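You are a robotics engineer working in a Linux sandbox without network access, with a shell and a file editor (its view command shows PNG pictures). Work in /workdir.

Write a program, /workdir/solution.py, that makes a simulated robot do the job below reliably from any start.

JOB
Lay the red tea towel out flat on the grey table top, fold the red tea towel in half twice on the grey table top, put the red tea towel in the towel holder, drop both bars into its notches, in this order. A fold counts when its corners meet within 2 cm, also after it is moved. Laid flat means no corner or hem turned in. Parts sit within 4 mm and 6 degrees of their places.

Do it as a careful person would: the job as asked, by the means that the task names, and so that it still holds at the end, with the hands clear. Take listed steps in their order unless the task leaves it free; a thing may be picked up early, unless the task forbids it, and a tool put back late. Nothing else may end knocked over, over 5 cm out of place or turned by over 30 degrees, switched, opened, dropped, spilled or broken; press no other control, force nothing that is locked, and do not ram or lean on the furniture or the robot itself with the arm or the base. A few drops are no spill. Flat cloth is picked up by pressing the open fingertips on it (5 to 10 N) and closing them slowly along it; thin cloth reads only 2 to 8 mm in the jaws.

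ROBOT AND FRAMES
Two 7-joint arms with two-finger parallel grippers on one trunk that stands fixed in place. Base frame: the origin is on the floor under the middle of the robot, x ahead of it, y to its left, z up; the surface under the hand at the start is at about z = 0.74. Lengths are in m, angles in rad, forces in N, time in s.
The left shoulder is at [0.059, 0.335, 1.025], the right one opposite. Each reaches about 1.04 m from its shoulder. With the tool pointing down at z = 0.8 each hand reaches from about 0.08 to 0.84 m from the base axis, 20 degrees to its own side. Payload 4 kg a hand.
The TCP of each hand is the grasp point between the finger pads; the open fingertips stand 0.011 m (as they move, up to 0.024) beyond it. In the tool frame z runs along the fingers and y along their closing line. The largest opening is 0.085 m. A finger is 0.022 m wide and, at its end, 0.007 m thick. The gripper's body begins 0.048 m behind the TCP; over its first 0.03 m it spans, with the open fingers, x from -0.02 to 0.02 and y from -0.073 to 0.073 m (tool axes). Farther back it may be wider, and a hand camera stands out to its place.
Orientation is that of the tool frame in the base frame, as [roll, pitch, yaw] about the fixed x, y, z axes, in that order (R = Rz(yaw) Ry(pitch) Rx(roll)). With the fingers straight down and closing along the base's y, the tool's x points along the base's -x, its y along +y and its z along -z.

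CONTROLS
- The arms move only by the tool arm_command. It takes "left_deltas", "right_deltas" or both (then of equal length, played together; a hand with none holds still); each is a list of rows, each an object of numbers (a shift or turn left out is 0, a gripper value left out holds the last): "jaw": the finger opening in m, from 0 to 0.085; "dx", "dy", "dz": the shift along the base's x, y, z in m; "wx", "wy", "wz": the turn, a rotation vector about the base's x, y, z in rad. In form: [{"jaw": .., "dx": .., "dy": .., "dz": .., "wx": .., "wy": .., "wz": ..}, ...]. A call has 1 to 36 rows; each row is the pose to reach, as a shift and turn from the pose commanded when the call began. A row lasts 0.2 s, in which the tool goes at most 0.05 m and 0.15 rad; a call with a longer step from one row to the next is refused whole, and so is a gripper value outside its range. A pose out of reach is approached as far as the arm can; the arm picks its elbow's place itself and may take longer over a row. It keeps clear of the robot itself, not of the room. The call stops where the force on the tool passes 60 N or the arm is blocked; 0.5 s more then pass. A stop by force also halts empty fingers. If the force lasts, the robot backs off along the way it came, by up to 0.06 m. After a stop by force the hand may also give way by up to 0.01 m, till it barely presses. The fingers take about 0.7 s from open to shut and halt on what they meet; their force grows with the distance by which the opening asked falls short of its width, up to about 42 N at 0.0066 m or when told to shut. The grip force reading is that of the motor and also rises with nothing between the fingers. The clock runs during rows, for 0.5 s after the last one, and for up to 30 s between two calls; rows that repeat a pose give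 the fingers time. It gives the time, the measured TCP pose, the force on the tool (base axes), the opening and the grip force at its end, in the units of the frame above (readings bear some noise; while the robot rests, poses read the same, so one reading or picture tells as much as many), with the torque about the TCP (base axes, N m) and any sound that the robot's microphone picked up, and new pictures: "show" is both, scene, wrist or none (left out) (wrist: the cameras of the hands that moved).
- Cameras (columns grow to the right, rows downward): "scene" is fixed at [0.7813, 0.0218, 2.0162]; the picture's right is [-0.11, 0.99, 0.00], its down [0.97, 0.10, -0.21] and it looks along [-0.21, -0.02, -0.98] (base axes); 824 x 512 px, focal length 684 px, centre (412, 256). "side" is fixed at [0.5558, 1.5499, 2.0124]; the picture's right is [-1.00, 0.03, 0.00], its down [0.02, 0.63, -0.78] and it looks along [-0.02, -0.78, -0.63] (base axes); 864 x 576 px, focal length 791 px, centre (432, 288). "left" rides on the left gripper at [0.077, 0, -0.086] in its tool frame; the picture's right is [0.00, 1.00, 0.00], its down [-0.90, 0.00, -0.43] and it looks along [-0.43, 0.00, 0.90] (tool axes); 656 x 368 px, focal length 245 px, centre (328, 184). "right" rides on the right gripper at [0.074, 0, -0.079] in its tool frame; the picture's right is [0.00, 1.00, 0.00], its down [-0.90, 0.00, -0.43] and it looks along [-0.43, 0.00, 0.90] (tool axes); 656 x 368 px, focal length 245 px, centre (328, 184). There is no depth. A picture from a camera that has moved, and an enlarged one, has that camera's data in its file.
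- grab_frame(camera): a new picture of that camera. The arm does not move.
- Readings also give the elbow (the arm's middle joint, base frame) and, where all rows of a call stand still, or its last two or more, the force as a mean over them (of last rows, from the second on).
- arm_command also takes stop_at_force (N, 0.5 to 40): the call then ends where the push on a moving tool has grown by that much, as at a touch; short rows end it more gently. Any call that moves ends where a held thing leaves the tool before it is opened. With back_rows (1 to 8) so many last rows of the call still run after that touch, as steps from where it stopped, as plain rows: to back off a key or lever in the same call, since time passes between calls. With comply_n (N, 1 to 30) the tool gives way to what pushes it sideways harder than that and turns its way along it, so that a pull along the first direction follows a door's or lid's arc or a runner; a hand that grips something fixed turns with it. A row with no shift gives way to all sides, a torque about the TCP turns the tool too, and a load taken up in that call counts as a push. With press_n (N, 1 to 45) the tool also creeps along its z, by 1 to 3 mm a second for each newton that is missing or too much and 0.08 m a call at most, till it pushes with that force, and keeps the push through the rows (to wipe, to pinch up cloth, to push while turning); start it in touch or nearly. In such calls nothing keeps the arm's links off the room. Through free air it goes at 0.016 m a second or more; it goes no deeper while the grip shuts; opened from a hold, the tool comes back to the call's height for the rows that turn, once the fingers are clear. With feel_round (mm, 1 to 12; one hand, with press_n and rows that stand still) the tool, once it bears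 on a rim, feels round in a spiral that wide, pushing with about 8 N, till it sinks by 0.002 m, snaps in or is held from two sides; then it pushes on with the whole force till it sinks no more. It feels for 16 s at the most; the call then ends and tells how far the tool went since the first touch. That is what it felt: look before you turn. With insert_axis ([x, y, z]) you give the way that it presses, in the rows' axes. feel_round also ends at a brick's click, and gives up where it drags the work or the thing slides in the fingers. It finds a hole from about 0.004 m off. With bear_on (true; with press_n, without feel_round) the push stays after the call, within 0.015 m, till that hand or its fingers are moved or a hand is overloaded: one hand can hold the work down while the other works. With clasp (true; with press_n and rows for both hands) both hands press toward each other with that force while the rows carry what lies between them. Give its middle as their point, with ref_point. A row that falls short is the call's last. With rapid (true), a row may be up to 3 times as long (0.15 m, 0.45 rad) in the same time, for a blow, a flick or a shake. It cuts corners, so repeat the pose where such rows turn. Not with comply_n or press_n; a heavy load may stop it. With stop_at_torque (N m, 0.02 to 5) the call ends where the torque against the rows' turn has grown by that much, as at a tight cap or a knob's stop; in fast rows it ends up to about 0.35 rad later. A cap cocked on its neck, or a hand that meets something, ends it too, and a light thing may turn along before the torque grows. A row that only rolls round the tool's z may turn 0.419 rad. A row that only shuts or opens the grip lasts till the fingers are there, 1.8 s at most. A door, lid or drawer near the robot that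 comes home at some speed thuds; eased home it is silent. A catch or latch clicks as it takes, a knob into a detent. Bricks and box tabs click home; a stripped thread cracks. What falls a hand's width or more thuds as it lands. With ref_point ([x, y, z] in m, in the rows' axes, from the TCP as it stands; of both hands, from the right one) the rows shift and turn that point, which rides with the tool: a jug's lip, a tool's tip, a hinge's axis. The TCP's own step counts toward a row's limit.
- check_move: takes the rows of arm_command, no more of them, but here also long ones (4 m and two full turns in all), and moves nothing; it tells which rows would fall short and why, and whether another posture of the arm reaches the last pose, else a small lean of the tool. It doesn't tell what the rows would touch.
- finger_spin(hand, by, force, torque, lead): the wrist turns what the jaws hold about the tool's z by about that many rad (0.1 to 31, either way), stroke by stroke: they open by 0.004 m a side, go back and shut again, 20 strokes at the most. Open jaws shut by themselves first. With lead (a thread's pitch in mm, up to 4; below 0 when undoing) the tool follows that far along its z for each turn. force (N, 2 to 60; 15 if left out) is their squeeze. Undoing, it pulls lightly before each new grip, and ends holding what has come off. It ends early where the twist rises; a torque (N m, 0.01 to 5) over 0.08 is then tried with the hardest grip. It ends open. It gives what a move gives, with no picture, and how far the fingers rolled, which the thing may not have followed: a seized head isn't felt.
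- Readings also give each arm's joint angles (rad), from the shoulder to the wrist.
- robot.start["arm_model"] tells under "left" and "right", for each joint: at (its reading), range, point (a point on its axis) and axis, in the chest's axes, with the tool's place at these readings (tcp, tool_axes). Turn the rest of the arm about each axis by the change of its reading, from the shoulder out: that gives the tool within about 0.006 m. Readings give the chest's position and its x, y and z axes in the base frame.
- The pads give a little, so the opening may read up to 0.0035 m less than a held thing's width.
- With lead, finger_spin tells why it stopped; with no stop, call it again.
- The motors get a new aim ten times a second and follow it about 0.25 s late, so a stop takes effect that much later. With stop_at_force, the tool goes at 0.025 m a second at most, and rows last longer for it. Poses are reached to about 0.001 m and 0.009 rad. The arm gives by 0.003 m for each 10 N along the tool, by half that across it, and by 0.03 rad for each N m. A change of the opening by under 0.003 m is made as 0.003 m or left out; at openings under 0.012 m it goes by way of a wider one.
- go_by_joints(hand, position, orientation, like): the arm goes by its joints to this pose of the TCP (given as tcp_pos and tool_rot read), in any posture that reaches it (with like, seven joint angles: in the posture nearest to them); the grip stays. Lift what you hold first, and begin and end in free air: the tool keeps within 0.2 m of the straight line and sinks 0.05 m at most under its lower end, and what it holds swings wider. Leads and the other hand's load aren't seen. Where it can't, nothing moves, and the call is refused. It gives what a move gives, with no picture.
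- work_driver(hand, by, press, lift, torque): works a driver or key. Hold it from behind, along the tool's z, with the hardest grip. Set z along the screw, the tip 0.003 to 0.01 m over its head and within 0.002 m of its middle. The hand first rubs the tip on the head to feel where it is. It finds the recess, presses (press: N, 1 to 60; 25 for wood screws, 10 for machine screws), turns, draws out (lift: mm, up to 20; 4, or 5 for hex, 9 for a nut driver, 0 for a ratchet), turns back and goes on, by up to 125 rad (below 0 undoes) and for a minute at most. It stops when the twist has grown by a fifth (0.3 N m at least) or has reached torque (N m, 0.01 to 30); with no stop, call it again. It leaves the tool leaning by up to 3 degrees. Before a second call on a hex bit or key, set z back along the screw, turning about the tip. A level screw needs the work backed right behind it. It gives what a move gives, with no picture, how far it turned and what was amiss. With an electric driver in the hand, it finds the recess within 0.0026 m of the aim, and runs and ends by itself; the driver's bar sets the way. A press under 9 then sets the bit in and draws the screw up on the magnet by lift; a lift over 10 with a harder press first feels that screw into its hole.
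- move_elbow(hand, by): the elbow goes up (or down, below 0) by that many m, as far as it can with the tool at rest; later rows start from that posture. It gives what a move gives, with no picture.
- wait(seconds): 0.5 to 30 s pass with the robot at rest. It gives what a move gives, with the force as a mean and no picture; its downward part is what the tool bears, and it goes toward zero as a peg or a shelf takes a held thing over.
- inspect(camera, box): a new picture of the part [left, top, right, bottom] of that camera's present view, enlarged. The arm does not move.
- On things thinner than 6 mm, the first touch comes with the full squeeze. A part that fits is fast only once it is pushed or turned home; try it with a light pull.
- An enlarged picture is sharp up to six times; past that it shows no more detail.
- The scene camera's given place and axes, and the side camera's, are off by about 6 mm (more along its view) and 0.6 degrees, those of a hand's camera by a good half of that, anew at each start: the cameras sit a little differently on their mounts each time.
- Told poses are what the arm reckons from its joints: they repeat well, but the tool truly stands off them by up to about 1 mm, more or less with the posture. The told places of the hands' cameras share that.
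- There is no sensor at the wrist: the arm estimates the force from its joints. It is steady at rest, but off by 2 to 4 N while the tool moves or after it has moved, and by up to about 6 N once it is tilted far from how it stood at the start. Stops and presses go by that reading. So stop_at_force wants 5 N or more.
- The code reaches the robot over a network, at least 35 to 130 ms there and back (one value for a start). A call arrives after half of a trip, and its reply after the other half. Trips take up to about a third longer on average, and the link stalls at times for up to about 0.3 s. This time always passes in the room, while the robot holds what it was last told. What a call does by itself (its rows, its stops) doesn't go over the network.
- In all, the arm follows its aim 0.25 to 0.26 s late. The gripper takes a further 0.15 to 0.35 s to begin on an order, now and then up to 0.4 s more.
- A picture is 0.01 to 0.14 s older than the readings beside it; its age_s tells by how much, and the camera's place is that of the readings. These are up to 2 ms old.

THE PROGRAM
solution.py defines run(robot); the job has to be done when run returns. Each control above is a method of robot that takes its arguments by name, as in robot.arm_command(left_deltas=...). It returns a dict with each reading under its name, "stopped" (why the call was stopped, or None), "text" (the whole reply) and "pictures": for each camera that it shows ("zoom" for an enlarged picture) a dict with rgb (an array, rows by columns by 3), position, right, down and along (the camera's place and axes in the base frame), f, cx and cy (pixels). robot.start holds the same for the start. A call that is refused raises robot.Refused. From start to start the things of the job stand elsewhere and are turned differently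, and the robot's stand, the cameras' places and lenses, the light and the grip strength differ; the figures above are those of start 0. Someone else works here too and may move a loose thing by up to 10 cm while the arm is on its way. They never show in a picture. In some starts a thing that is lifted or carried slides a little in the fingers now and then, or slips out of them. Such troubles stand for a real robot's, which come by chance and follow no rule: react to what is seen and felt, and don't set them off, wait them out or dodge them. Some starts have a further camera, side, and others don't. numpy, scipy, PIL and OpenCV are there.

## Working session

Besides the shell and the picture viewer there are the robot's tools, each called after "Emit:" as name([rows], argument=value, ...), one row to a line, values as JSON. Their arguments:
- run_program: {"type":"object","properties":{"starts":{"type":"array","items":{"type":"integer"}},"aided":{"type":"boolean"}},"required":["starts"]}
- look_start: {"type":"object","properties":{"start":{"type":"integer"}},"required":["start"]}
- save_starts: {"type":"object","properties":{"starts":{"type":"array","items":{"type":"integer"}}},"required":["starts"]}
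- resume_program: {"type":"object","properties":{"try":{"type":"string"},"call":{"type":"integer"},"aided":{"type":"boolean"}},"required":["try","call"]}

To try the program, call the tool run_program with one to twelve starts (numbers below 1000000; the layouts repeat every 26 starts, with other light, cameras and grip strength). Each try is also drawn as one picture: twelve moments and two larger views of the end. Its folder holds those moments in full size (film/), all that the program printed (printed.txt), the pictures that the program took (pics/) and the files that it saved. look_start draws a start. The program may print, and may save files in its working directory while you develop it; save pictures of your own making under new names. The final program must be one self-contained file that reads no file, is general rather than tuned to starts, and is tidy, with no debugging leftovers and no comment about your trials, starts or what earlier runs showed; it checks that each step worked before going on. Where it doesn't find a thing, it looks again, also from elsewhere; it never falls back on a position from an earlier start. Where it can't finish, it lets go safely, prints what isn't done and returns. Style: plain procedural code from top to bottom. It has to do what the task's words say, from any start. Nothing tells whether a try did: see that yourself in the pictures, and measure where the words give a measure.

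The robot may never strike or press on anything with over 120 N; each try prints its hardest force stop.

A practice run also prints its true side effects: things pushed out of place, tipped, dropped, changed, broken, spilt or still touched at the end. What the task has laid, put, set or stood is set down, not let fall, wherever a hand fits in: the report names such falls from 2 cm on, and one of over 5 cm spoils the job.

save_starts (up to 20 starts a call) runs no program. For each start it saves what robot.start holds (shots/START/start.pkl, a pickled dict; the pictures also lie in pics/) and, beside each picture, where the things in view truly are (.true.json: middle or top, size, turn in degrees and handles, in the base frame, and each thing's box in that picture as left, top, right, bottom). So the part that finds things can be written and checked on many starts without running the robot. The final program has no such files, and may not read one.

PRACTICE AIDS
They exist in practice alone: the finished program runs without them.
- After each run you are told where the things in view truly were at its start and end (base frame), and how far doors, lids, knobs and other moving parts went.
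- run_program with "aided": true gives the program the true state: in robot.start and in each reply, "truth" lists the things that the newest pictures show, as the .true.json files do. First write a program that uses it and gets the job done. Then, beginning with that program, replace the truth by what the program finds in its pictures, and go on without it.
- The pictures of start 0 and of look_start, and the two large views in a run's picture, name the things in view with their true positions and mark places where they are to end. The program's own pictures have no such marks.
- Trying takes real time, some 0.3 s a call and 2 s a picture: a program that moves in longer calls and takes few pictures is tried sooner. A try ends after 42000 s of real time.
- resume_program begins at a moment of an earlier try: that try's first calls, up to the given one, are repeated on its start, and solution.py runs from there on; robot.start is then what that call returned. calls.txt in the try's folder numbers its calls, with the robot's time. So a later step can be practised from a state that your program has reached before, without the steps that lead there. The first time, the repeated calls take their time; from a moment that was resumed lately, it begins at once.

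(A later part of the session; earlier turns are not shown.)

```bash
cd /workdir; cat core.py
```

```text
import math

import cv2
import numpy as np
from scipy import ndimage, optimize
from scipy.spatial.transform import Rotation

HANDS = ("left", "right")
OTHER = {"left": "right", "right": "left"}
SIDE = {"left": 1.0, "right": -1.0}
SHOULDER = {"left": np.array([0.06, 0.333, 1.025]), "right": np.array([0.06, -0.333, 1.025])}
UPPER_ARM, FOREARM, WRIST_TO_TIP, TCP_TO_TIP = 0.4208, 0.3143, 0.3335, 0.024
HAND_BALLS = np.array([[0, -0.02, -0.02, 0.02], [0, 0.02, -0.02, 0.02], [0, -0.045, -0.075, 0.027], [0, 0.045, -0.075, 0.027],
                       [0, 0, -0.12, 0.04], [0, 0, -0.17, 0.042], [0, 0, -0.22, 0.045], [0, 0, -0.275, 0.046], [0.076, 0, -0.12, 0.023],
                       [0.047, -0.025, -0.18, 0.026], [0.047, 0.025, -0.18, 0.026], [-0.046, 0, -0.128, 0.027]])
DOWN = np.diag([-1.0, 1.0, -1.0])
UP = np.array([0.0, 0.0, 1.0])
TOP = 0.74
LONG, SHORT = 0.50, 0.345
HOLDER, RIM, NOTCH_AT, NOTCH_FLOOR = np.array([0.252, 0.332]), 0.029, 0.07, 0.042
BAR, SHAFT, CAP = 0.28, 0.014, 0.022
S = {"mount": {hand: np.zeros(6) for hand in HANDS}}


class Trouble(Exception):
    """The job cannot go on."""


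class Retry(Exception):
    """A step went wrong and has to begin again with a new look."""


# ---------------------------------------------------------------- geometry

def norm(v):
    return float(np.linalg.norm(v))


def unit(v):
    v = np.asarray(v, float)
    return v / (norm(v) + 1e-12)


def along(angle):
    return np.array([np.cos(angle), np.sin(angle)])


def heading(v):
    return math.atan2(v[1], v[0])


def across(v):
    return np.array([-v[1], v[0]])


def wrap(angle, period=2 * math.pi):
    return (angle + period / 2) % period - period / 2


def at(xy, height):
    """The point that lies so high over the table top."""
    return np.array([xy[0], xy[1], TOP + height])


def turn(vector):
    return Rotation.from_rotvec(vector).as_matrix()


def turn_vector(matrix):
    return Rotation.from_matrix(matrix).as_rotvec()


def tool_axes(yaw, lean):
    """Fingers down, turned by yaw (0: camera toward the robot), then leant so that they point along lean."""
    return turn([lean[1], -lean[0], 0.0]) @ turn([0.0, 0.0, yaw]) @ DOWN


# ---------------------------------------------------------------- reach

def posture(hand, tip, axes):
    """Shoulder-to-wrist distance, wrist bend and the elbow's place, with the elbow up."""
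    z = axes[:, 2]
    wrist = tip - WRIST_TO_TIP * z - SHOULDER[hand]
    span = norm(wrist)
    rise = math.acos(np.clip((UPPER_ARM ** 2 + span ** 2 - FOREARM ** 2) / (2 * UPPER_ARM * span), -1, 1))
    out = wrist / span
    elbow = UPPER_ARM * (math.cos(rise) * out + math.sin(rise) * unit(UP - out[2] * out))
    return span, math.acos(np.clip(unit(wrist - elbow) @ z, -1, 1)), SHOULDER[hand] + elbow


def clearance(states):
    """The least gap between the two hands and arms."""
    balls = []
    for hand in HANDS:
        tip, axes = states[hand]["tip"], tool_axes(states[hand]["yaw"], states[hand]["lean"])
        elbow = posture(hand, tip, axes)[2]
        arm = np.vstack([np.linspace(tip - WRIST_TO_TIP * axes[:, 2], elbow, 7), np.linspace(elbow, SHOULDER[hand], 8)])
        balls.append((np.vstack([tip + HAND_BALLS[:, :3] @ axes.T, arm]), np.r_[HAND_BALLS[:, 3], [0.048] * len(arm)]))
    (p, r), (q, s) = balls
    return float(np.min(np.linalg.norm(p[:, None] - q, axis=2) - r[:, None] - s))


def reach_lean(hand, tip, lean=(0.0, 0.0), way=None, most=1.6):
    """The lean nearest to the wished one, changed along way, with which the arm reaches tip; None if none does."""
    outward = unit((tip - SHOULDER[hand])[:2])
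    way = outward if way is None else way * np.sign(way @ outward + 1e-9)
    lean = np.asarray(lean, float)
    sign = -1.0 if posture(hand, tip, tool_axes(0.0, lean))[0] < 0.275 else 1.0
    for extra in np.arange(0.0, most, 0.02):
        span, bend, _ = posture(hand, tip, tool_axes(0.0, lean + sign * extra * way))
        if 0.275 <= span <= 0.712 and bend <= 1.9:
            return lean + sign * extra * way
    return None


def yaw_room(hand, tip, yaw):
    """How far the last joint stays from its ends."""
    return math.pi - abs(yaw - heading(tip - SHOULDER[hand]) - math.pi)


def pick_yaw(hand, tip, closing, near=None, then=()):
    """A yaw that shuts the fingers along closing and leaves room for the later (tip, turn) pairs."""
    near = S[hand]["yaw"] if near is None else near
    first = wrap(heading(closing) - math.pi / 2, math.pi)

    def cost(yaw):
        room = min([yaw_room(hand, tip, yaw)] + [yaw_room(hand, p, yaw + by) for p, by in then])
        return abs(yaw - near) + 40 * max(0.0, 0.3 - room)

    return min((first + k * math.pi for k in range(-1, 4)), key=cost)


# ---------------------------------------------------------------- moving

def note(reply):
    if "left_tcp_pos" in reply:
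        S["now"] = reply
    pics = reply.get("pictures") or {}
    for hand in HANDS:
        if hand in pics:
            pics[hand] = {**remounted(pics[hand], S["mount"][hand]), "hand": hand, "jaw": width(hand)}
    if "truth" in reply:
        S["truth"] = reply["truth"]
    return reply


def tool_pose(hand):
    now = S["now"]
    return np.array(now[hand + "_tcp_pos"], float), Rotation.from_euler("xyz", now[hand + "_tool_rot"]).as_matrix()


def tip_of(hand):
    tcp, axes = tool_pose(hand)
    return tcp + TCP_TO_TIP * axes[:, 2]


def width(hand):
    return S["now"][hand + "_width"]


def force(hand):
    return np.array(S["now"][hand + "_contact_force"])


def read_hand(hand):
    """Takes the hand's place, yaw and lean from the readings; the yaw's winding comes from the last joint."""
    axes = tool_pose(hand)[1]
    lean = unit(axes[:2, 2]) * math.acos(np.clip(-axes[2, 2], -1, 1))
    yaw = heading(tool_axes(0.0, lean).T @ axes[:, 1] * [-1, 1, 1]) - math.pi / 2
    about = heading(tip_of(hand) - SHOULDER[hand]) + math.pi - SIDE[hand] * S["now"][hand + "_joint angles"][6]
    about = S[hand]["yaw"] if hand in S else about
    S[hand] = {"tip": tip_of(hand), "yaw": about + wrap(yaw - about), "lean": lean, "jaw": S.get(hand, {}).get("jaw")}


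def play(paths, **options):
    """Plays lists of hand states, one for each row, in as many calls as it takes."""
    count = len(next(iter(paths.values())))
    gaps = [clearance({h: paths[h][i] if h in paths else S[h] for h in HANDS}) for i in range(count)]
    if min(gaps) < 0.03: log("   tight", min(gaps), int(np.argmin(gaps)), count)
    if min(gaps) < min(0.005, clearance(S) - 0.002):
        raise Retry("the hands would meet")
    size = math.ceil(count / math.ceil(count / 36))
    for first in range(0, count, size):
        rows = {}
        for hand, path in paths.items():
            tcp, axes = tool_pose(hand)
            rows[hand + "_deltas"] = []
            for state in path[first:first + size]:
                aim = tool_axes(state["yaw"], state["lean"])
                step = np.r_[state["tip"] - TCP_TO_TIP * aim[:, 2] - tcp, turn_vector(aim @ axes.T)]
                row = dict(zip(("dx", "dy", "dz", "wx", "wy", "wz"), map(float, step)))
                if state["jaw"] is not None:
                    row["jaw"] = float(state["jaw"])
                rows[hand + "_deltas"].append(row)
        last = first + size >= count
        reply = note(S["robot"].arm_command(**rows, **{k: v for k, v in options.items() if last or k != "show"}))
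        for hand, path in paths.items():
            S[hand] = dict(path[min(first + size, count) - 1])
            miss = norm(tip_of(hand) - S[hand]["tip"])
            if miss > 0.008 or reply["stopped"]:
                log("   off", hand, round(miss, 4), reply["stopped"], [x for x in reply["text"].split("\n") if "short" in x])
            read_hand(hand)
        if reply["stopped"] and "stop_at_force" in options and "left the tool" not in reply["stopped"]:
            break
        if reply["stopped"]:
            raise Retry(reply["stopped"])
    return reply


def between(hand, a, b, part):
    state = {k: a[k] + (b[k] - a[k]) * part for k in ("tip", "yaw", "lean")}
    lean = reach_lean(hand, state["tip"], state["lean"])
    state["lean"] = state["lean"] if lean is None else lean
    state["jaw"] = b["jaw"]
    return state


def row_load(a, b, speed):
    """The step from one hand state to the next, as a part of what one row may hold."""
    ra, rb = tool_axes(a["yaw"], a["lean"]), tool_axes(b["yaw"], b["lean"])
    shift = norm(b["tip"] - a["tip"] - TCP_TO_TIP * (rb[:, 2] - ra[:, 2]))
    return max(shift / (0.2 * speed), norm(turn_vector(rb @ ra.T)) / 0.14)


def move(goals, speed=0.23, hold=0, **options):
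    """Moves the hands together through their lists of goals (tip, yaw, lean, jaw; what is left out stays)."""
    goals = {h: g if isinstance(g, list) else [g] for h, g in goals.items()}
    ends = {h: dict(S[h]) for h in goals}
    paths = {h: [dict(S[h])] for h in goals}
    for leg in range(max(len(g) for g in goals.values())):
        starts = ends
        ends = {h: {**starts[h], **(g[leg] if leg < len(g) else {})} for h, g in goals.items()}
        for end in ends.values():
            end["tip"], end["lean"] = np.asarray(end["tip"], float), np.asarray(end["lean"], float)
        parts = np.linspace(0.0, 1.0, 13)
        fine = {h: [paths[h][-1]] + [between(h, starts[h], ends[h], p) for p in parts[1:]] for h in goals}
        loads = np.max([[row_load(a, b, speed) for a, b in zip(f, f[1:])] for f in fine.values()], axis=0)
        total = np.r_[0.0, np.cumsum(loads + 1e-6)]
        for place in np.interp(np.linspace(0.0, total[-1], math.ceil(total[-1]) + 1)[1:], total, range(13)):
            i = min(int(place), 11)
            for h, f in fine.items():
                state = {k: f[i][k] + (f[i + 1][k] - f[i][k]) * (place - i) for k in ("tip", "yaw", "lean")}
                paths[h].append({**state, "jaw": ends[h]["jaw"]})
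    return play({h: p[1:] + [p[-1]] * hold for h, p in paths.items()}, **options)


# ---------------------------------------------------------------- seeing

def project(pic, points):
    d = np.asarray(points, float) - pic["position"]
    depth = np.maximum(d @ pic["along"], 1e-6)
    return np.stack([pic["cx"] + pic["f"] * (d @ pic["right"]) / depth, pic["cy"] + pic["f"] * (d @ pic["down"]) / depth], -1)


def on_plane(pic, pixels, z):
    px = np.asarray(pixels, float)
    ray = pic["along"] + ((px[..., :1] - pic["cx"]) * pic["right"] + (px[..., 1:] - pic["cy"]) * pic["down"]) / pic["f"]
    return pic["position"] + ray * (z - pic["position"][2]) / ray[..., 2:]


def remounted(pic, fix):
    """The picture with its camera shifted and turned a little, both in the camera's own axes."""
    axes = np.array([pic["right"], pic["down"], pic["along"]], float)
    return {**pic, "position": pic["position"] + fix[:3] @ axes, **dict(zip(("right", "down", "along"), turn(fix[3:]) @ axes))}


def disc(radius):
    return cv2.getStructuringElement(cv2.MORPH_ELLIPSE, (2 * radius + 1, 2 * radius + 1))


def sample(pic, points):
    """The picture's colours at a grid of points, and which of them it shows clear of the hand's own fingers."""
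    px = (project(pic, points) - 0.5).astype(np.float32)
    rows, cols = pic["rgb"].shape[:2]
    shown = (px[..., 0] > 0) & (px[..., 0] < cols - 1) & (px[..., 1] > 0) & (px[..., 1] < rows - 1)
    if "jaw" in pic:
        u, v = np.abs(px[..., 0] - pic["cx"]) / pic["f"], (px[..., 1] - pic["cy"]) / pic["f"]
        gap = 4.0 * pic["jaw"]
        shown &= (v < 0.11) | (u > 0.12 + gap + 1.25 * (v - 0.11)) | ((u < gap - 0.05) & (v < 0.55))
    return cv2.remap(np.asarray(pic["rgb"], np.float32), px[..., 0], px[..., 1], cv2.INTER_LINEAR), shown


def from_above(pic, low, high, height, cell):
    """The picture redrawn on a level plane (rows along x, columns along y), and where it has something to show."""
    x, y = np.meshgrid(np.arange(low[0], high[0], cell), np.arange(low[1], high[1], cell), indexing="ij")
    return sample(pic, np.stack([x, y, np.full_like(x, TOP + height)], -1))


def tints(rgb, shown):
    """Redness, yellowness and brightness as logarithms, each against the grey of the table."""
    r, g, b = np.moveaxis(np.log(rgb + 6.0), -1, 0)
    red, yellow, light = r - g, g - b, g
    grey = shown & (red < 0.24) & (yellow < 0.3) & (light > np.percentile(light[shown], 90) - 0.7)
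    if grey.sum() < 50:
        grey = shown
    return [c - np.median(c[grey]) for c in (red, yellow, light)]


def cloth_view(pics, low, high, height=0.002, cell=0.001):
    """The towel seen from above in one or more pictures: its mask, its outline, and where nothing is known."""
    best = None
    for pic in pics:
        rgb, shown = from_above(pic, low, high, height, cell)
        if shown.sum() < 500:
            continue
        red, yellow, light = tints(cv2.GaussianBlur(rgb, (0, 0), 0.8), shown)
        dark = ((light < -0.8) & (red < 0.25)).astype(np.uint8)
        dark = cv2.dilate(cv2.morphologyEx(dark, cv2.MORPH_OPEN, disc(9)), disc(5))
        x, y = np.ogrid[low[0]:high[0]:cell, low[1]:high[1]:cell]
        range_ = np.sqrt((x - pic["position"][0]) ** 2 + (y - pic["position"][1]) ** 2 + (pic["position"][2] - TOP) ** 2)
        layer = np.dstack([np.where(shown & (dark == 0), 1.0 / range_, 0.0), red, yellow, light, rgb])
        best = layer if best is None else np.where(layer[..., :1] > best[..., :1], layer, best)
    if best is None:
        return None
    known, red, yellow, light = best[..., 0] > 0, best[..., 1], best[..., 2], best[..., 3]
    strong = (known & (red > 0.5) & (yellow < 0.3 * red)).astype(np.uint8)
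    strong = cv2.morphologyEx(strong, cv2.MORPH_OPEN, disc(2))
    pale = known & (red > 0.085) & (yellow < 0.6 * red + 0.06) & (cv2.dilate(strong, disc(13)) > 0)
    mask = cv2.morphologyEx(((strong > 0) | pale).astype(np.uint8), cv2.MORPH_OPEN, disc(1))
    mask = cv2.morphologyEx(np.pad(mask, 14), cv2.MORPH_CLOSE, disc(13))[14:-14, 14:-14].copy()
    contours = cv2.findContours(mask, cv2.RETR_EXTERNAL, cv2.CHAIN_APPROX_NONE)[0]
    contour = max(contours, key=cv2.contourArea, default=None)
    if contour is None or cv2.contourArea(contour) * cell ** 2 < 0.0006:
        return None
    mask = cv2.drawContours(np.zeros_like(mask), [contour], -1, 1, -1)
    cells = contour[:, 0, ::-1]
    edge = cv2.erode(np.pad(known, 1).astype(np.uint8), disc(5))[1:-1, 1:-1][cells[:, 0], cells[:, 1]] > 0
    ring = ndimage.gaussian_filter1d(cells * cell + low, 1.5, axis=0, mode="wrap")
    run = np.r_[0.0, np.cumsum(np.linalg.norm(np.diff(ring, axis=0), axis=1))]
    even = np.arange(0.0, run[-1], 0.001)
    outline = np.stack([np.interp(even, run, ring[:, k]) for k in (0, 1)], -1)
    free = np.interp(even, run, edge.astype(float)) > 0.99
    if np.sum(outline[:, 0] * np.roll(outline[:, 1], -1) - outline[:, 1] * np.roll(outline[:, 0], -1)) < 0:
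        outline, free = outline[::-1], free[::-1]
    return {"mask": mask, "known": known, "outline": outline, "free": free, "low": np.array(low), "cell": cell, "rgb": best[..., 4:],
            "red": red, "area": mask.sum() * cell ** 2, "middle": np.array(ndimage.center_of_mass(mask)) * cell + low}


def fit_line(points):
    """A point, the direction from the first point to the last, and the scatter about the line."""
    middle = points.mean(0)
    way = np.linalg.svd(points - middle, full_matrices=False)[2][0]
    way = way * np.sign(way @ (points[-1] - points[0]) + 1e-12)
    return middle, way, float(np.std((points - middle) @ across(way)))


def crossing(p, u, q, v):
    return p + u * ((q - p) @ across(v)) / (u @ across(v) + 1e-12)


def straight_run(view, index, step):
    """How many outline points on from index, in the sense of step, stay on one straight line."""
    line = view["outline"]
    points = line[(index + step * np.arange(8, min(640, len(line) // 2))) % len(line)]
    run = 0
    for n in range(12, len(points), 4):
        chord = unit(points[n] - points[0])
        if np.abs((points[:n] - points[0]) @ across(chord)).max() > 0.003 + 0.000018 * n:
            break
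        run = n
    return run + 8


def weave_match(view, xy, way, radius=0.033):
    """How the checks round xy run: the size of the number tells how plainly, its real part how well along and across way."""
    i, j = np.round((xy - view["low"]) / view["cell"]).astype(int)
    r = int(radius / view["cell"])
    box = np.s_[max(i - r, 0):max(i + r, 2), max(j - r, 0):max(j + r, 2)]
    inside = cv2.erode(view["mask"] & view["known"], disc(3))[box]
    if inside.sum() < 200:
        return 0j
    dx, dy = np.gradient(cv2.GaussianBlur(view["red"][box], (0, 0), 1.5))
    weight = (dx ** 2 + dy ** 2) * inside
    return np.sum(weight * np.exp(4j * (np.arctan2(dy, dx) - heading(way)))) / (weight.sum() + 1e-9)


def find_tips(view):
    """The pointed places of the outline, each with its two edges and whether it is a flat corner of the towel."""
    line, count = view["outline"], len(view["outline"])
    ahead, behind = np.roll(line, -22, 0) - line, line - np.roll(line, 22, 0)
    bend = np.arctan2(behind[:, 0] * ahead[:, 1] - behind[:, 1] * ahead[:, 0], np.sum(ahead * behind, 1))
    tips = []
    for i in np.flatnonzero((bend > 0.7) & (bend == ndimage.maximum_filter1d(bend, 41, mode="wrap"))):
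        if not view["free"][(i + np.arange(-20, 21)) % count].all():
            continue
        runs = [straight_run(view, i, s) for s in (1, -1)]
        (p, u, su), (q, v, sv) = (fit_line(line[(i + s * np.arange(8, np.clip(n - 10, 50, 80))) % count]) for s, n in zip((1, -1), runs))
        angle = math.acos(np.clip(u @ v, -1, 1))
        point = crossing(p, u, q, v) if 0.9 < angle < 2.3 else line[i]
        blunt = float(np.min(np.linalg.norm(line - point, axis=1)))
        point = point if blunt < 0.012 else line[i]
        inward = unit(unit(p - line[i]) + unit(q - line[i]))
        weave = weave_match(view, point + 0.05 * inward, along(heading(inward) + math.pi / 4))
        around = point + 0.08 * along(np.linspace(0.0, 2 * math.pi, 72, endpoint=False)).T
        bulk = 4 * np.mean(ndimage.map_coordinates(view["mask"], ((around - view["low"]) / view["cell"]).T, order=0))
        tips.append({"point": point, "inward": inward, "edges": (u, v), "angle": angle, "blunt": blunt, "weave": weave.real, "plain": abs(weave), "bulk": bulk,
                     "runs": [n * 0.001 for n in runs], "ends": [line[(i + s * n) % count] for s, n in zip((1, -1), runs)],
                     "clean": abs(angle - math.pi / 2) < 0.27 and blunt < 0.01 and max(su, sv) < 0.0017 and weave.real > 0.42})
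    return tips
```

```bash
cd /workdir; cat cloth.py
```

```text
# ---------------------------------------------------------------- handling cloth

def finger_short(jaw):
    """How far the open fingertips stay behind the place of the shut ones."""
    return 0.013 * (jaw / 0.085) ** 2.3


def level_lean(hand, xy, yaw):
    """A lean about the closing line that reaches xy, so that both fingertips meet the table together."""
    return reach_lean(hand, at(xy, 0.0), way=along(yaw), most=0.5)


def level_yaw(hand, xy, closing, **choice):
    """The yaw for a pinch along closing, turned as little as the reach asks."""
    for by in sorted(np.arange(-1.5, 1.51, 0.1), key=abs):
        yaw = pick_yaw(hand, at(xy, 0.0), along(heading(closing) + by), **choice)
        if level_lean(hand, xy, yaw) is not None:
            return yaw
    return pick_yaw(hand, at(xy, 0.0), across(xy - SHOULDER[hand][:2]), **choice)


def camera_over(xy, yaw, height, ahead=0.0):
    """The goal that puts the hand's camera over xy, or so far short of it."""
    return {"tip": at(xy + along(yaw) * (0.077 - ahead), height), "yaw": yaw, "lean": (0.0, 0.0)}


def side_yaw(hand):
    """The yaw at which the hand's camera stands toward the other hand."""
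    return math.pi - SIDE[hand] * math.pi / 2


def zone_view(pics):
    table = S["table"]
    return cloth_view(pics, np.array([table["near"] - 0.03, table["middle"] - 0.42]), np.array([table["far"], table["left"] + 0.03]))


def survey(x=None):
    """Looks at the free part of the table with both hands' cameras."""
    table = S["table"]
    x = table["front"] + 0.13 if x is None else x
    goals = {}
    for hand in HANDS:
        yaw = side_yaw(hand)
        goals[hand] = {**camera_over(np.array([x, table["middle"] + SIDE[hand] * 0.165]), yaw, 0.37, 0.09), "jaw": 0.06}
    reply = move(goals, show="wrist")
    pics = [reply["pictures"][h] for h in HANDS]
    view = zone_view(pics)
    show("survey", view, find_tips(view) if view else (), pics=pics); st("survey")
    return view


def close_look(aims):
    """Looks closely at a tip with each hand, (tip, yaw) for each, and gives the tips as seen from there."""
    reply = move({h: {**camera_over(t["point"] + 0.02 * t["inward"], yaw, 0.12, 0.03), "jaw": 0.06} for h, (t, yaw) in aims.items()}, show="wrist")
    found = {}
    for hand, (tip, _) in aims.items():
        view = cloth_view([reply["pictures"][hand]], tip["point"] - 0.14, tip["point"] + 0.14)
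        tips = find_tips(view) if view else []
        show("close" + hand[0], view, tips, pics=[reply["pictures"][hand]])
        tips = [t for t in tips if norm(t["point"] - tip["point"]) < 0.035 and t["inward"] @ tip["inward"] > 0.5]
        if tips:
            found[hand] = min(tips, key=lambda t: norm(t["point"] - tip["point"]))
        elif view is not None and np.min(np.linalg.norm(view["outline"][view["free"]] - tip["point"], axis=1), initial=1.0) < 0.012:
            found[hand] = tip
        else:
            raise Retry("the towel is not where it was")
    return found


def pinch(jobs, push=7, outer=-0.012, leans=None):
    """Presses open fingers down, the outer one so far inside the cloth's edge, and shuts them. A job is (edge, inward, depth, yaw)."""
    goals, paths = {}, {}
    for hand, (edge, inward, depth, yaw) in jobs.items():
        gap = depth - outer
        closing = across(along(yaw)) * np.sign(across(along(yaw)) @ inward)
        xy = edge + inward * depth - closing * gap / 2
        lean = reach_lean(hand, at(xy, 0.0), leans[hand] if leans else (0.0, 0.0), way=along(yaw), most=0.5)
        lean = reach_lean(hand, at(xy, 0.0)) if lean is None else lean
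        if lean is None:
            raise Retry("out of reach")
        low = 0.007 - finger_short(gap) + 0.011 * math.sin(norm(lean))
        goals[hand] = [{"tip": at(xy, 0.06), "yaw": yaw, "lean": lean, "jaw": gap}, {"tip": at(xy, 0.018)}, {"tip": at(xy, low)}]
        paths[hand] = [{"jaw": gap * k, "shift": np.r_[closing * gap * (1 - k) / 2, 0.0]} for k in [1.0] * 5 + list(np.linspace(1, 0, 8)[1:]) + [0.0]]
    move(goals, speed=0.18)
    reply = play({h: [{**S[h], "jaw": row["jaw"], "tip": S[h]["tip"] + row["shift"]} for row in path] for h, path in paths.items()}, press_n=push)
    for h in jobs: jaws(h, "shut")
    st("shut")
    check_hold(*jobs, least=0.001)


def check_hold(*hands, least=0.0005):
    for hand in hands:
        if width(hand) < least:
            raise Retry("the %s hand is empty" % hand)


def let_go(hands=HANDS, jaw=0.04):
    """Opens the hands where they are and lifts them clear."""
    move({h: [{"jaw": jaw}, {}, {}, {}, {"tip": at(S[h]["tip"], max(0.1, S[h]["tip"][2] - TOP))}] for h in hands})


def put_down():
    """Lowers whatever cloth is still held to the table, and lets go."""
    table = S["table"]
    goals = {h: {"tip": at([table["front"] + 0.15, table["middle"] + SIDE[h] * 0.15], 0.05), "lean": (0.0, 0.0)}
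             for h in HANDS if S[h]["jaw"] == 0.0 and width(h) > 0.0005 and S[h]["tip"][2] > TOP + 0.06}
    if len(goals) == 1:
        free = OTHER[next(iter(goals))]
        move({free: {"tip": at([table["front"] + 0.1, table["middle"] + SIDE[free] * 0.25], max(0.2, S[free]["tip"][2] - TOP))}})
    if goals:
        move(goals)
    let_go()


def pull_taut(most):
    """Draws the hands apart along y until the cloth pulls; gives the span."""
    span = abs(S["left"]["tip"][1] - S["right"]["tip"][1])
    if most > span:
        move({h: {"tip": S[h]["tip"] + [0.0, SIDE[h] * (most - span) / 2, 0.0]} for h in HANDS}, speed=0.025, stop_at_force=5)
    check_hold(*HANDS)
    return norm(tip_of("left") - tip_of("right"))


def pair(x, height, span, y=None, **more):
    """Goals for two hands that hold a line along y."""
    y = S["table"]["middle"] if y is None else y
    return {h: {"tip": at([x, y + SIDE[h] * span / 2], height), **more} for h in HANDS}


def together(*pairs):
    return {h: [p[h] for p in pairs] for h in HANDS}


def tip_yaw(hand, tip):
    """The yaw that pinches a tip so that the cloth will face the other hand at yaw pi, and how far reach turns it aside."""
    middle = heading(at(tip["point"], 0.0) - SHOULDER[hand]) + math.pi
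    for by in sorted(np.arange(-3.1, 3.11, 0.1), key=abs):
        yaw = middle + wrap(heading(tip["inward"]) - SIDE[hand] * math.pi / 2 + by - middle)
        if abs(yaw - middle) < math.pi - 0.25 and level_lean(hand, tip["point"], yaw) is not None:
            return yaw, abs(by)
    return middle, math.pi


def take_tip(hand, tip):
    """Pinches a tip of the towel along its middle line."""
    tip = close_look({hand: (tip, tip_yaw(hand, tip)[0])})[hand]
    pinch({hand: (tip["point"], tip["inward"], 0.038 if tip["clean"] else 0.042, tip_yaw(hand, tip)[0])})


def park(hand, y):
    """The goal where a hand waits while the other one works round y."""
    y = SIDE[hand] * max(SIDE[hand] * y + 0.33, 0.1)
    return {"tip": at([S["table"]["front"] + 0.02, y], 0.25), "lean": (0.0, 0.0), "yaw": math.pi}


def draw_in(span, length, end, low=0.01, y=None, lean=0.0):
    """Lets the held cloth hang beyond the table's near edge and draws it in over that edge, until the hands are at x = end."""
    near = S["table"]["near"]
    legs = [pair(x, z, span, y) for x, z in ((near - 0.04, length + 0.04), (near - 0.04, max(0.08, length - 0.13)), (near + 0.04, 0.065),
                                               (near + 0.13, max(low, 0.028)), (end - 0.01, max(low, 0.016)), (end, low))]
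    for leg in legs:
        for hand in HANDS:
            leg[hand]["lean"] = (0.0, -SIDE[hand] * lean)
    move(together(*legs[:2]), speed=0.2); st("over")
    check_hold(*HANDS)
    move(together(*legs[2:]), speed=0.17)
    check_hold(*HANDS); st("laid")


def take_lowest(holder):
    """Hangs the towel from one hand, draws it in over the table's edge and takes its free end with the other hand."""
    near, middle = S["table"]["near"], S["table"]["middle"]
    taker, side = OTHER[holder], SIDE[holder]
    y = np.clip(0.0, middle - 0.15, middle + 0.15)
    move({holder: [{"tip": at(S[holder]["tip"], 0.2), "lean": (0.0, 0.0)}, {"tip": at([near + 0.12, y], 0.6), "yaw": side_yaw(holder)}],
          taker: park(taker, y)})
    check_hold(holder); st("hang")
    move({holder: [{"tip": at([near - 0.07, y], 0.6)}, {"tip": at([near - 0.07, y], 0.4)}]}, speed=0.2); st("over")
    if P["snaps"]: snap("scene", "over")
    spot = np.array([near + 0.12, y + side * 0.03])
    reply = move({holder: [{"tip": at([near + 0.1, y + side * 0.03], 0.3)}, {"tip": at([near + 0.43, y + side * 0.15], 0.3)}, {}],
                  taker: [{}, {"yaw": side_yaw(holder), "jaw": 0.06}, camera_over(spot, side_yaw(holder), 0.2, 0.055)]}, speed=0.2, show="wrist")
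    check_hold(holder); st("strip")
    view = zone_view([reply["pictures"][taker]])
    tips = find_tips(view) if view else []
    show("strip", view, tips, pics=[reply["pictures"][taker]])
    if not tips:
        raise Retry("no free end")
    take_tip(taker, max(tips, key=lambda t: norm(t["point"] - S[holder]["tip"][:2]) + 0.04 * t["clean"]))


def stretch(lifter, height, slack, most):
    """Raises both hands with the cloth between them and pulls it taut; gives the span."""
    hang = pair(S["table"]["near"] + 0.08, height, slack, lean=(0.0, 0.0), yaw=math.pi)
    move({lifter: [{"tip": at(S[lifter]["tip"], 0.08)}, hang[lifter]], OTHER[lifter]: [{}, hang[OTHER[lifter]]]})
    return pull_taut(most) - 0.007


def lay_diagonal(lifter):
    """Lays the towel down doubled along the line between the hands. Gives the hand at which the upper layer's long hem ends."""
    table = S["table"]
    span = stretch(lifter, 0.33, 0.4, 0.6)
    log("diagonal span", span); st("taut")
    end = max(table["near"] + 0.33, 0.62)
    draw_in(span, 0.29, end, 0.045, table["middle"] + 0.015)
    if span < 0.5:
        return None
    pics = [note(S["robot"].grab_frame(camera=name))["pictures"][name] for name in HANDS]
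    view = zone_view(pics)
    spots = [np.array([end - x, table["middle"] + 0.015 + y]) for x in (0.06, 0.1) for y in (-0.1, -0.05, 0.0, 0.05, 0.1)]
    twist = sum(weave_match(view, spot, [0.0, 1.0]) for spot in spots) if view else 0j
    show("twist", view, marks=spots, pics=pics); log("twist", twist)
    return "left" if twist.imag < 0 else "right"


def hand_over(hand):
    """Sets one hand's end of the towel down and lifts that hand."""
    move({hand: {"tip": at(S[hand]["tip"][:2] - [0.0, SIDE[hand] * 0.025], 0.014)}}, speed=0.1)
    let_go([hand])


def take_peak(hand):
    """Takes the corner of the upper layer that lies on this hand's side; False if no flat corner is there."""
    held = S[OTHER[hand]]["tip"][:2]
    spot = held + [-0.26, SIDE[hand] * 0.39]
    yaw = side_yaw(OTHER[hand])
    pic = move({hand: {**camera_over(spot, yaw, 0.25, 0.06), "jaw": 0.06}}, show="wrist")["pictures"][hand]
    view = zone_view([pic])
    tips = find_tips(view) if view else []
    show("peak", view, tips, pics=[pic])
    tips = [t for t in tips if norm(t["point"] - spot) < 0.1 and t["angle"] < 2.0 and t["weave"] > 0.3]
    if tips:
        take_tip(hand, max(tips, key=lambda t: norm(t["point"] - held)))
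    return bool(tips)


def open_out(view, tips):
    """Finds a diagonal by letting the towel hang, goes on from there to a long hem, and lays the towel down from that."""
    def merit(choice):
        hand, tip = choice
        return (0.5 * tip["clean"] + tip["plain"] - tip["bulk"] + 4 * norm(tip["point"] - view["middle"]) + 1.5 * tip["point"][0]
                - 0.7 * tip_yaw(hand, tip)[1] - norm(tip["point"] - SHOULDER[hand][:2]))

    holder, tip = max(((h, t) for h in HANDS for t in tips), key=merit)
    move({OTHER[holder]: park(OTHER[holder], tip["point"][1])})
    take_tip(holder, tip)
    for _ in range(3):
        take_lowest(holder)
        keeper = lay_diagonal(OTHER[holder])
        holder = keeper or OTHER[holder]
        hand_over(OTHER[holder])
        if keeper and take_peak(OTHER[holder]):
            span = stretch(OTHER[holder], 0.39, 0.38, LONG)
            log("hem span", span); st("taut")
            draw_in(span, SHORT, S["table"]["front"] + SHORT - 0.015, 0.014)
            break
    let_go()


def long_hems(view, tips):
    """The pairs of corners, the left one first, that a straight long hem joins."""
    pairs = []
    for a, b in zip(tips, tips[1:] + tips[:1]):
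        a, b = sorted((a, b), key=lambda t: -t["point"][1])
        way = unit(a["point"] - b["point"])
        hem = np.linspace(a["point"], b["point"], 12)
        straight = all(np.min(np.linalg.norm(view["outline"] - p, axis=1)) < 0.02 for p in hem)
        square = all(1.2 < t["angle"] < 2.05 and t["weave"] > 0.3 for t in (a, b))
        if straight and square and way[1] > 0.75 and LONG - 0.06 < norm(a["point"] - b["point"]) < LONG + 0.025:
            pairs.append((a, b))
    return pairs


def lay_from_hem(ends):
    """Takes a long hem by its corners, lets the towel hang from it, and draws it in over the table's edge."""
    way = unit(ends[0]["point"] - ends[1]["point"])
    inward = across(way) * np.sign(across(way) @ ends[0]["inward"])
    yaws = {h: side_yaw(h) + heading(way) - math.pi / 2 for h in HANDS}
    tips = close_look({h: (t, yaws[h]) for h, t in zip(HANDS, ends)})
    pinch({h: (t["point"] - SIDE[h] * 0.014 * way, inward, 0.034, yaws[h]) for h, t in tips.items()})
    span = norm(S["left"]["tip"] - S["right"]["tip"])
    hang = pair(S["table"]["near"] + 0.08, SHORT + 0.04, span - 0.004)
    for hand in HANDS:
        hang[hand].update(yaw=side_yaw(hand), lean=(0.0, 0.0))
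    move(together({h: {"tip": at(S[h]["tip"], 0.06)} for h in HANDS}, hang))
    check_hold(*HANDS)
    draw_in(span - 0.002, SHORT, S["table"]["front"] + SHORT - 0.02, 0.008)
    if inward[0] > 0 and P["sweep"]:
        move({h: [{"jaw": 0.04, "tip": S[h]["tip"] + [0.018, 0.0, 0.0]}, {}, {}, {}, {"tip": S[h]["tip"] + [0.055, 0.0, 0.0]}] for h in HANDS}, speed=0.08)
    let_go()


def lay_flat():
    """Works on the towel until it lies flat with its long hems along y; gives its corners."""
    lays = 0
    while S["now"]["time_s"] < P["until"]:
        try:
            view = survey()
            tips = find_tips(view)
            hems = long_hems(view, tips)
            log("hems", [(a["point"].round(3).tolist(), b["point"].round(3).tolist()) for a, b in hems], "area", view["area"])
            if lays >= P["lays"]:
                return
            if hems:
                lay_from_hem(min(hems, key=lambda e: e[0]["point"][0] + e[1]["point"][0]))
                lays += 1
            else:
                open_out(view, tips)
        except Retry as why:
            log("again:", why)
            put_down()
    survey()
```

```bash
cd /workdir; cat fold.py; cat find.py; cat dev.py
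```

```text
# ---------------------------------------------------------------- folding

def outline_box(view):
    """The rectangle that fits the outline: its middle, its long direction (to the left), its length and its breadth."""
    line = view["outline"]
    angle = math.radians(cv2.minAreaRect(line.astype(np.float32))[2])
    way = max((along(angle), across(along(angle))), key=lambda w: abs(w[1]))
    way = way * np.sign(way[1])
    u, v = line @ way, line @ across(way)
    ends = []
    for a, b in ((u, v), (v, u)):
        inner = np.abs(b - (b.min() + b.max()) / 2) < 0.4 * np.ptp(b)
        ends.append([np.median(a[inner & (s * (a - (a.min() + a.max()) / 2) > 0)]) for s in (-1, 1)])
    return np.mean(ends[0]) * way + np.mean(ends[1]) * across(way), way, np.ptp(ends[0]), np.ptp(ends[1])


def corner_near(view, guess, ways, reach=0.1):
    """Where the two edges meet that run along ways from about guess; None if one of them is not seen."""
    line = view["outline"]
    tangent = np.roll(line, -6, 0) - np.roll(line, 6, 0)
    tangent /= np.linalg.norm(tangent, axis=1, keepdims=True) + 1e-9
    for band in (0.045, 0.015):
        edges = []
        for way in ways:
            run, off = (line - guess) @ way, (line - guess) @ across(way)
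            on = view["free"] & (run > 0.012) & (run < reach) & (np.abs(off) < band) & (np.abs(tangent @ way) > 0.85)
            if on.sum() < 15:
                return None
            edges += [guess + across(way) * np.median(off[on]), way]
        guess = crossing(*edges)
    return guess


def pinch_ridge(spots, yaws, leans, gap=0.034, push=8):
    """Presses both fingertips of each hand on the cloth and shuts them evenly, so that a ridge rises at its spot."""
    goals = {}
    for hand, xy in spots.items():
        lean = reach_lean(hand, at(xy, 0.0), leans[hand], way=along(yaws[hand]), most=0.5)
        if lean is None:
            raise Retry("out of reach")
        low = 0.008 - finger_short(gap) + 0.011 * math.sin(norm(lean))
        goals[hand] = [{"tip": at(xy, 0.06), "yaw": yaws[hand], "lean": lean, "jaw": gap}, {"tip": at(xy, 0.02)}, {"tip": at(xy, low)}]
    move(goals, speed=0.18)
    play({h: [{**S[h], "jaw": gap * k} for k in [1.0] * 6 + list(np.linspace(1, 0, 8)[1:]) + [0.0]] for h in spots}, press_n=push)
    for h in spots: jaws(h, "shut")
    st("shut")
    check_hold(*spots, least=0.001)


def first_fold(box):
    middle, way, length, breadth = box
    spots = {h: middle + SIDE[h] * way * (length / 2 - 0.016) for h in HANDS}
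    yaws = {h: pick_yaw(h, at(spots[h], 0.0), across(way), near=side_yaw(h)) for h in HANDS}
    pinch_ridge(spots, yaws, dict.fromkeys(HANDS, (0.0, 0.0)))
    span = norm(S["left"]["tip"] - S["right"]["tip"])
    hang = pair(middle[0], 0.21, span - 0.006)
    for hand in HANDS:
        hang[hand]["yaw"] = side_yaw(hand)
    move(hang, speed=0.15); st("hang")
    draw_in(span - 0.003, SHORT / 2, S["table"]["front"] + SHORT / 2 - 0.01)
    let_go(jaw=0.03)


def second_fold(box):
    middle, way, length, breadth = box
    out = -across(way)
    far = "left" if middle[1] > 0 else "right"
    near = OTHER[far]
    spots = {far: middle + out * (breadth / 2 - 0.018), near: middle - out * (breadth / 2 - 0.024)}
    yaws = {h: pick_yaw(h, at(spots[h], 0.0), way, near=math.pi) for h in HANDS}
    leans = {far: -out * P["leanf"], near: out * P["leann"]}
    move({far: {"tip": at(spots[far], 0.12), "yaw": yaws[far], "lean": leans[far]},
          near: {"tip": at(spots[near] - SIDE[far] * way * 0.12, 0.12), "yaw": yaws[near], "lean": leans[near]}})
    pinch_ridge(spots, yaws, leans, gap=P["gap2"])
    if P["jaws"]: snap("scene", "pinch")
    span = norm(S["left"]["tip"] - S["right"]["tip"]) - 0.003
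    centre = (S["left"]["tip"] + S["right"]["tip"])[:2] / 2
    y = max(0.0, S["table"]["middle"] - 0.2) if centre[1] > 0 else min(0.0, S["table"]["middle"] + 0.18)
    by = SIDE[far] * math.pi / 2 - heading(out)
    goals = {h: [] for h in HANDS}
    for part in np.linspace(0.0, 1.0, 5):
        line = along(heading(out) + by * part)
        for hand, sign in ((far, 1.0), (near, -1.0)):
            xy = centre + part * (np.array([S["table"]["near"] + 0.08, y]) - centre) + sign * line * span / 2
            goals[hand].append({"tip": at(xy, 0.3), "yaw": yaws[hand] + by * part, "lean": -sign * line * (norm(leans[hand]) * (1 - part) + 0.2 * part)})
    move(goals, speed=0.15); st("hang")
    if P["jaws"]: snap("scene", "hang")
    draw_in(span, LONG / 2, S["table"]["near"] + LONG / 2 + 0.01, 0.01, y, 0.2)
    let_go(jaw=0.03)


def line_goals(xy, height, course, span, lean=0.2):
    """Goals for two hands that hold a short edge across the course on which they go."""
    left = across(along(course))
    return {h: {"tip": at(xy + SIDE[h] * left * span / 2, height), "lean": -SIDE[h] * left * lean, "yaw": S[h]["yaw"] + course} for h in HANDS}


def draw_round(span, y):
    near = S["table"]["near"]
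    move(together(*(line_goals(np.array([near - 0.035, y]), z, 0.0, span) for z in (0.29, 0.17))), speed=0.18); st("over")
    radius = 0.165
    legs = [line_goals(np.array([near + 0.04, y]), 0.14, 0.0, span)]
    for course in np.linspace(0.0, -math.pi / 2, 7):
        legs.append(line_goals(np.array([near + 0.12, y - radius]) + radius * across(along(course)), P["turnh"], course, span))
    for s, z in ((0.06, 0.07), (0.13, 0.02), (0.15, 0.011)):
        legs.append(line_goals(np.array([near + 0.12 + radius, y - radius - s]), z, -math.pi / 2, span))
    move(together(*legs[:8]), speed=0.13); st("turned"); snap("scene", "turned")
    move(together(*legs[8:]), speed=0.13); st("laid")
# ---------------------------------------------------------------- finding the table, the holder and the bars

def ramp(values, zero, one):
    return np.clip((values - zero) / (one - zero), 0.0, 1.0)


def looks_like(rgb, shown):
    """How much each place looks like the table, the holder's pale wood and a bar's dark wood, from 0 to 1."""
    red, yellow, light = tints(rgb, shown)
    return {"table": ramp(np.hypot(red, yellow), 0.13, 0.07) * ramp(np.abs(light), 0.7, 0.45),
            "holder": ramp(yellow, 0.08, 0.42) * ramp(red, 0.8, 0.6),
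            "bar": ramp(red, 0.1, 0.3) * ramp(red, 0.95, 0.75) * ramp(light, -0.05, -0.3) * ramp(yellow - 0.5 * red, 0.25, 0.15)}


def table_edge(pics, low, high, axis, sign):
    """Where between low and high the grey top begins (sign 1) or ends (sign -1) along x (axis 0) or y (axis 1); None if not seen."""
    cell, grey, seen = 0.002, 0.0, 0.0
    for pic in pics:
        rgb, shown = from_above(pic, low, high, 0.0, cell)
        if shown.sum() > 500:
            grey, seen = grey + (looks_like(rgb, shown)["table"] * shown).sum(1 - axis), seen + shown.sum(1 - axis)
    if np.ndim(seen) == 0:
        return None
    part = np.where(seen > 25, grey / np.maximum(seen, 1), np.nan)
    step = np.nan_to_num(sign * np.convolve(part, np.r_[np.ones(6), -np.ones(6)] / 6, "valid"))
    best = int(np.argmax(step))
    return low[axis] + (best + 5.5) * cell if step[best] > 0.3 else None


def best_match(pic, kind, low, high, height, shape, ring, angles):
    """Candidates (score, x, y, angle), the best first, for a filled rectangle of that kind with a clear ring round it."""
    cell = 0.004
    rgb, shown = from_above(pic, low, high, height, cell)
    likeness = looks_like(cv2.GaussianBlur(rgb, (0, 0), 0.5), shown)[kind].astype(np.float32)
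    field = np.where(shown, likeness - 0.5, 0.0).astype(np.float32)
    reach = np.arange(-(k := int(norm(shape) / 2 / cell) + 8), k + 1) * cell
    x, y = np.meshgrid(reach, reach, indexing="ij")
    scores = []
    for angle in angles:
        out = np.maximum(np.abs(x * math.cos(angle) + y * math.sin(angle)) - shape[0] / 2, np.abs(y * math.cos(angle) - x * math.sin(angle)) - shape[1] / 2)
        inside, outside = (out < 0) & (out > -0.012), (out > 0.004) & (out < 0.004 + ring)
        scores.append(cv2.filter2D(field, -1, (inside / inside.sum() - outside / outside.sum()).astype(np.float32), borderType=cv2.BORDER_CONSTANT))
    score, turned = np.max(scores, 0), np.argmax(scores, 0)
    peaks = np.argwhere((score == ndimage.maximum_filter(score, 7)) & (score > 0.3))
    return sorted(((score[i, j], low[0] + i * cell, low[1] + j * cell, angles[turned[i, j]]) for i, j in peaks), reverse=True)


def placed(pose, points):
    """Points given in a thing's own axes, in the base frame."""
    return pose[:2] + np.outer(points[:, 0], along(pose[2])) + np.outer(points[:, 1], across(along(pose[2])))


def fit_edges(pic, kind, pose, model):
    """Refines a pose (x, y, angle) by edge points (u, v, height, outward u, outward v); None if too few of them are found."""
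    pose, model = np.array(pose, float), np.array(model, float)
    rgb, shown = from_above(pic, pose[:2] - 0.3, pose[:2] + 0.3, 0.0, 0.005)
    for reach in (0.014, 0.005):
        steps = np.arange(-reach - 0.003, reach + 0.0031, 0.00025)
        points, normals = placed(pose, model), placed(np.r_[0.0, 0.0, pose[2]], model[:, 3:])
        xy = points[:, None] + steps[:, None] * normals[:, None]
        colours, free = sample(pic, np.dstack([xy, np.broadcast_to(TOP + model[:, 2:3], xy.shape[:2])]))
        profile = looks_like(np.vstack([colours.reshape(-1, 3), rgb[shown]]), np.r_[np.zeros(free.size, bool), np.ones(shown.sum(), bool)])[kind]
        fall = -ndimage.gaussian_filter1d(profile[:free.size].reshape(free.shape), 5, axis=1, order=1, mode="nearest")[:, 12:-12]
        good = free.all(1) & (fall.max(1) > 0.02)
        if good.mean() < 0.45 or np.linalg.eigvalsh(model[good, 3:].T @ model[good, 3:]).min() < 3:
            return None
        found = (points + steps[12:-12][fall.argmax(1)][:, None] * normals)[good]
        fit = optimize.least_squares(lambda p: np.r_[np.sum((found - placed(p, model[good])) * normals[good], 1) - p[3], p[3]],
                                     np.r_[pose, 0.0], loss="cauchy", f_scale=0.0007)
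        pose = fit.x[:3]
    return pose if np.median(np.abs(fit.fun)) < 0.0015 else None


def holder_in(pic, low, high, exact=True):
    """The holder's middle and the angle of its short sides, or None."""
    found = best_match(pic, "holder", low, high, RIM, HOLDER, 0.016, np.radians(np.arange(-24, 25, 3)))
    if not found or not exact:
        return np.array(found[0][1:]) if found else None
    clear = [v for v in np.linspace(-0.156, 0.156, 53) if abs(abs(v) - NOTCH_AT - 0.005) > 0.038]
    model = [(s * HOLDER[0] / 2, v, RIM, s, 0) for s in (-1, 1) for v in clear]
    model += [(u, s * HOLDER[1] / 2, RIM, 0, s) for s in (-1, 1) for u in np.linspace(-0.11, 0.11, 19)]
    return fit_edges(pic, "holder", found[0][1:], model)


def bars_in(pic, low, high, base=0.0):
    """Rough poses of the bars that lie so high over the table."""
    bars = []
    for score, *pose in best_match(pic, "bar", low, high, base + CAP / 2, (BAR, SHAFT), 0.008, np.radians(np.arange(-88, 91, 2))):
        if score > 0.42 and all(abs((pose[:2] - b[:2]) @ across(along(b[2]))) > 0.02 for b in bars):
            bars.append(np.array(pose))
    return bars


def exact_bar(pic, pose, base=0.0):
    model = [(u, s * SHAFT / 2, base + 0.016, 0, s) for s in (-1, 1) for u in np.linspace(-0.11, 0.11, 12)]
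    model += [(s * BAR / 2, v, base + CAP - 0.001, s, 0) for s in (-1, 1) for v in np.linspace(-0.007, 0.007, 8)]
    return fit_edges(pic, "bar", pose, model)
import time, pickle, os, re
T0=time.time()
START=int(re.search(r'start(\d+)',os.getcwd()).group(1)) if 'start' in os.getcwd() else -1
def log(*a):
    with open('log.txt','a') as f: print(*[np.round(x,3).tolist() if isinstance(x,np.ndarray) else round(x,4) if isinstance(x,float) else x for x in a],file=f)
def begin(robot):
    S['robot']=robot; note(robot.start)
    for h in HANDS: read_hand(h)
    S['cams']=dict(robot.start.get('pictures') or {})
def cam(name):
    if name not in S['cams']:
        S['cams'][name]=note(S['robot'].grab_frame(camera=name))['pictures'][name]
    return S['cams'][name]
def thing(name,key=None):
    return [t for t in S['truth'] if t['name']==name and (key is None or key in t)]
def tc(): return np.array(thing('red tea towel')[0]['own_corners'])
def st(tag):
    n=S['now']; t=thing('red tea towel') if 'truth' in S else None
    log(f"[{tag}] t={n['time_s']} real={time.time()-T0:.0f}", *(f"{h[0]}:{np.round(tip_of(h),3).tolist()} y{math.degrees(S[h]['yaw']):.0f} w={n[h+'_width']} F={n[h+'_contact_force']}" for h in HANDS))
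    if t and tag[0]!='_': log('      ',t[0]['own_corners'],t[0]['lies_open'],t[0]['top_z'], {k:v for k,v in t[0].items() if k not in ('name','centre','corners','top_z','own_corners','lies_open','box')} or '')
NS=[0]
def keep(tag,rgb):
    NS[0]+=1; cv2.imwrite(f'v{NS[0]:02d}_{tag}.jpg',np.clip(rgb,0,255).astype(np.uint8)[...,::-1],[cv2.IMWRITE_JPEG_QUALITY,90])
def zoom(name,c,r,tag=None):
    if name=='side' and 'side' not in S['cams']: name='scene'
    pic=cam(name); u=project(pic,c); k=pic['f']*r/((np.array(c)-pic['position'])@pic['along']); h,w=pic['rgb'].shape[:2]
    b=[max(0,u[0]-k*w/h),max(0,u[1]-k),min(w,u[0]+k*w/h),min(h,u[1]+k)]
    try: p=note(S['robot'].inspect(camera=name,box=[int(x) for x in b]))['pictures']['zoom']
    except Exception as e: log('zoom failed',e); return None
    if tag: keep(tag,p['rgb'])
    return p
def snap(name,tag=None):
    p=note(S['robot'].grab_frame(camera=name))['pictures'][name]
    if tag: keep(tag,p['rgb'])
    return p
def draw(view,tips=(),marks=()):
    im=np.ascontiguousarray(np.clip(view['rgb'],0,255).astype(np.uint8)); im[~view['known']]//=3
    P=lambda p:tuple(int(round(x)) for x in ((np.asarray(p)[:2]-view['low'])/view['cell'])[::-1])
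    for p,f in zip(view['outline'][::2],view['free'][::2]): cv2.circle(im,P(p),0,(0,255,0) if f else (255,0,255))
    for t in tips:
        for e in t['edges']: cv2.line(im,P(t['point']),P(t['point']+0.03*e),(0,0,255),1)
        cv2.putText(im,f"{math.degrees(t['angle']):.0f} b{t['blunt']*1000:.0f} w{t['weave']:.1f} {t['runs'][0]*100:.0f}/{t['runs'][1]*100:.0f}",(min(P(t['point'])[0],im.shape[1]-140),P(t['point'])[1]),0,0.45,(0,255,255) if t['clean'] else (255,255,0),1)
    for m in marks: cv2.circle(im,P(m),4,(0,255,255),1)
    return im
def show(tag,view,tips=(),marks=(),pics=None):
    if view is None: log('no view',tag); return
    if 'truth' in S and thing('red tea towel'): marks=list(marks)+list(tc())
    keep(tag,draw(view,tips,marks))
    if pics: pickle.dump((pics,S.get('truth')),open(f'v{NS[0]:02d}_{tag}.pkl','wb'))
def jaws(h,tag):
    if not P.get('jaws'): return
    p=note(S['robot'].inspect(camera=h,box=[228,150,428,262]))['pictures']['zoom']; keep(tag+h[0],p['rgb'])
P=dict(gap2=0.04,inset1=0.014,short1=0.024,leanf=0.15,leann=0.3,inset2=0.025,depth2=0.042,outer2=0.008,short2=0.034,hem=0.034,over1=0.0,land1=0.012,open1=0.04,sweep1=0.0,side=0.035,over2=0.0,push2=8,land2=0.018,open2=0.05,sweep2=0.0,jaws=0,rounds=4,snaps=0,sweep=1,until=170,lays=1)
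def set_table(tb):
    near=tb[0]-0.345
    S['table']=dict(near=near,far=tb[0]+0.345,left=tb[1]+0.499,middle=tb[1]+0.183,front=max(near+0.035,0.37))
def gaps():
    c=tc(); return np.round([norm(c[i]-c[j]) for i,j in ((0,1),(3,2),(0,3),(1,2),(0,2),(1,3))],3)
```

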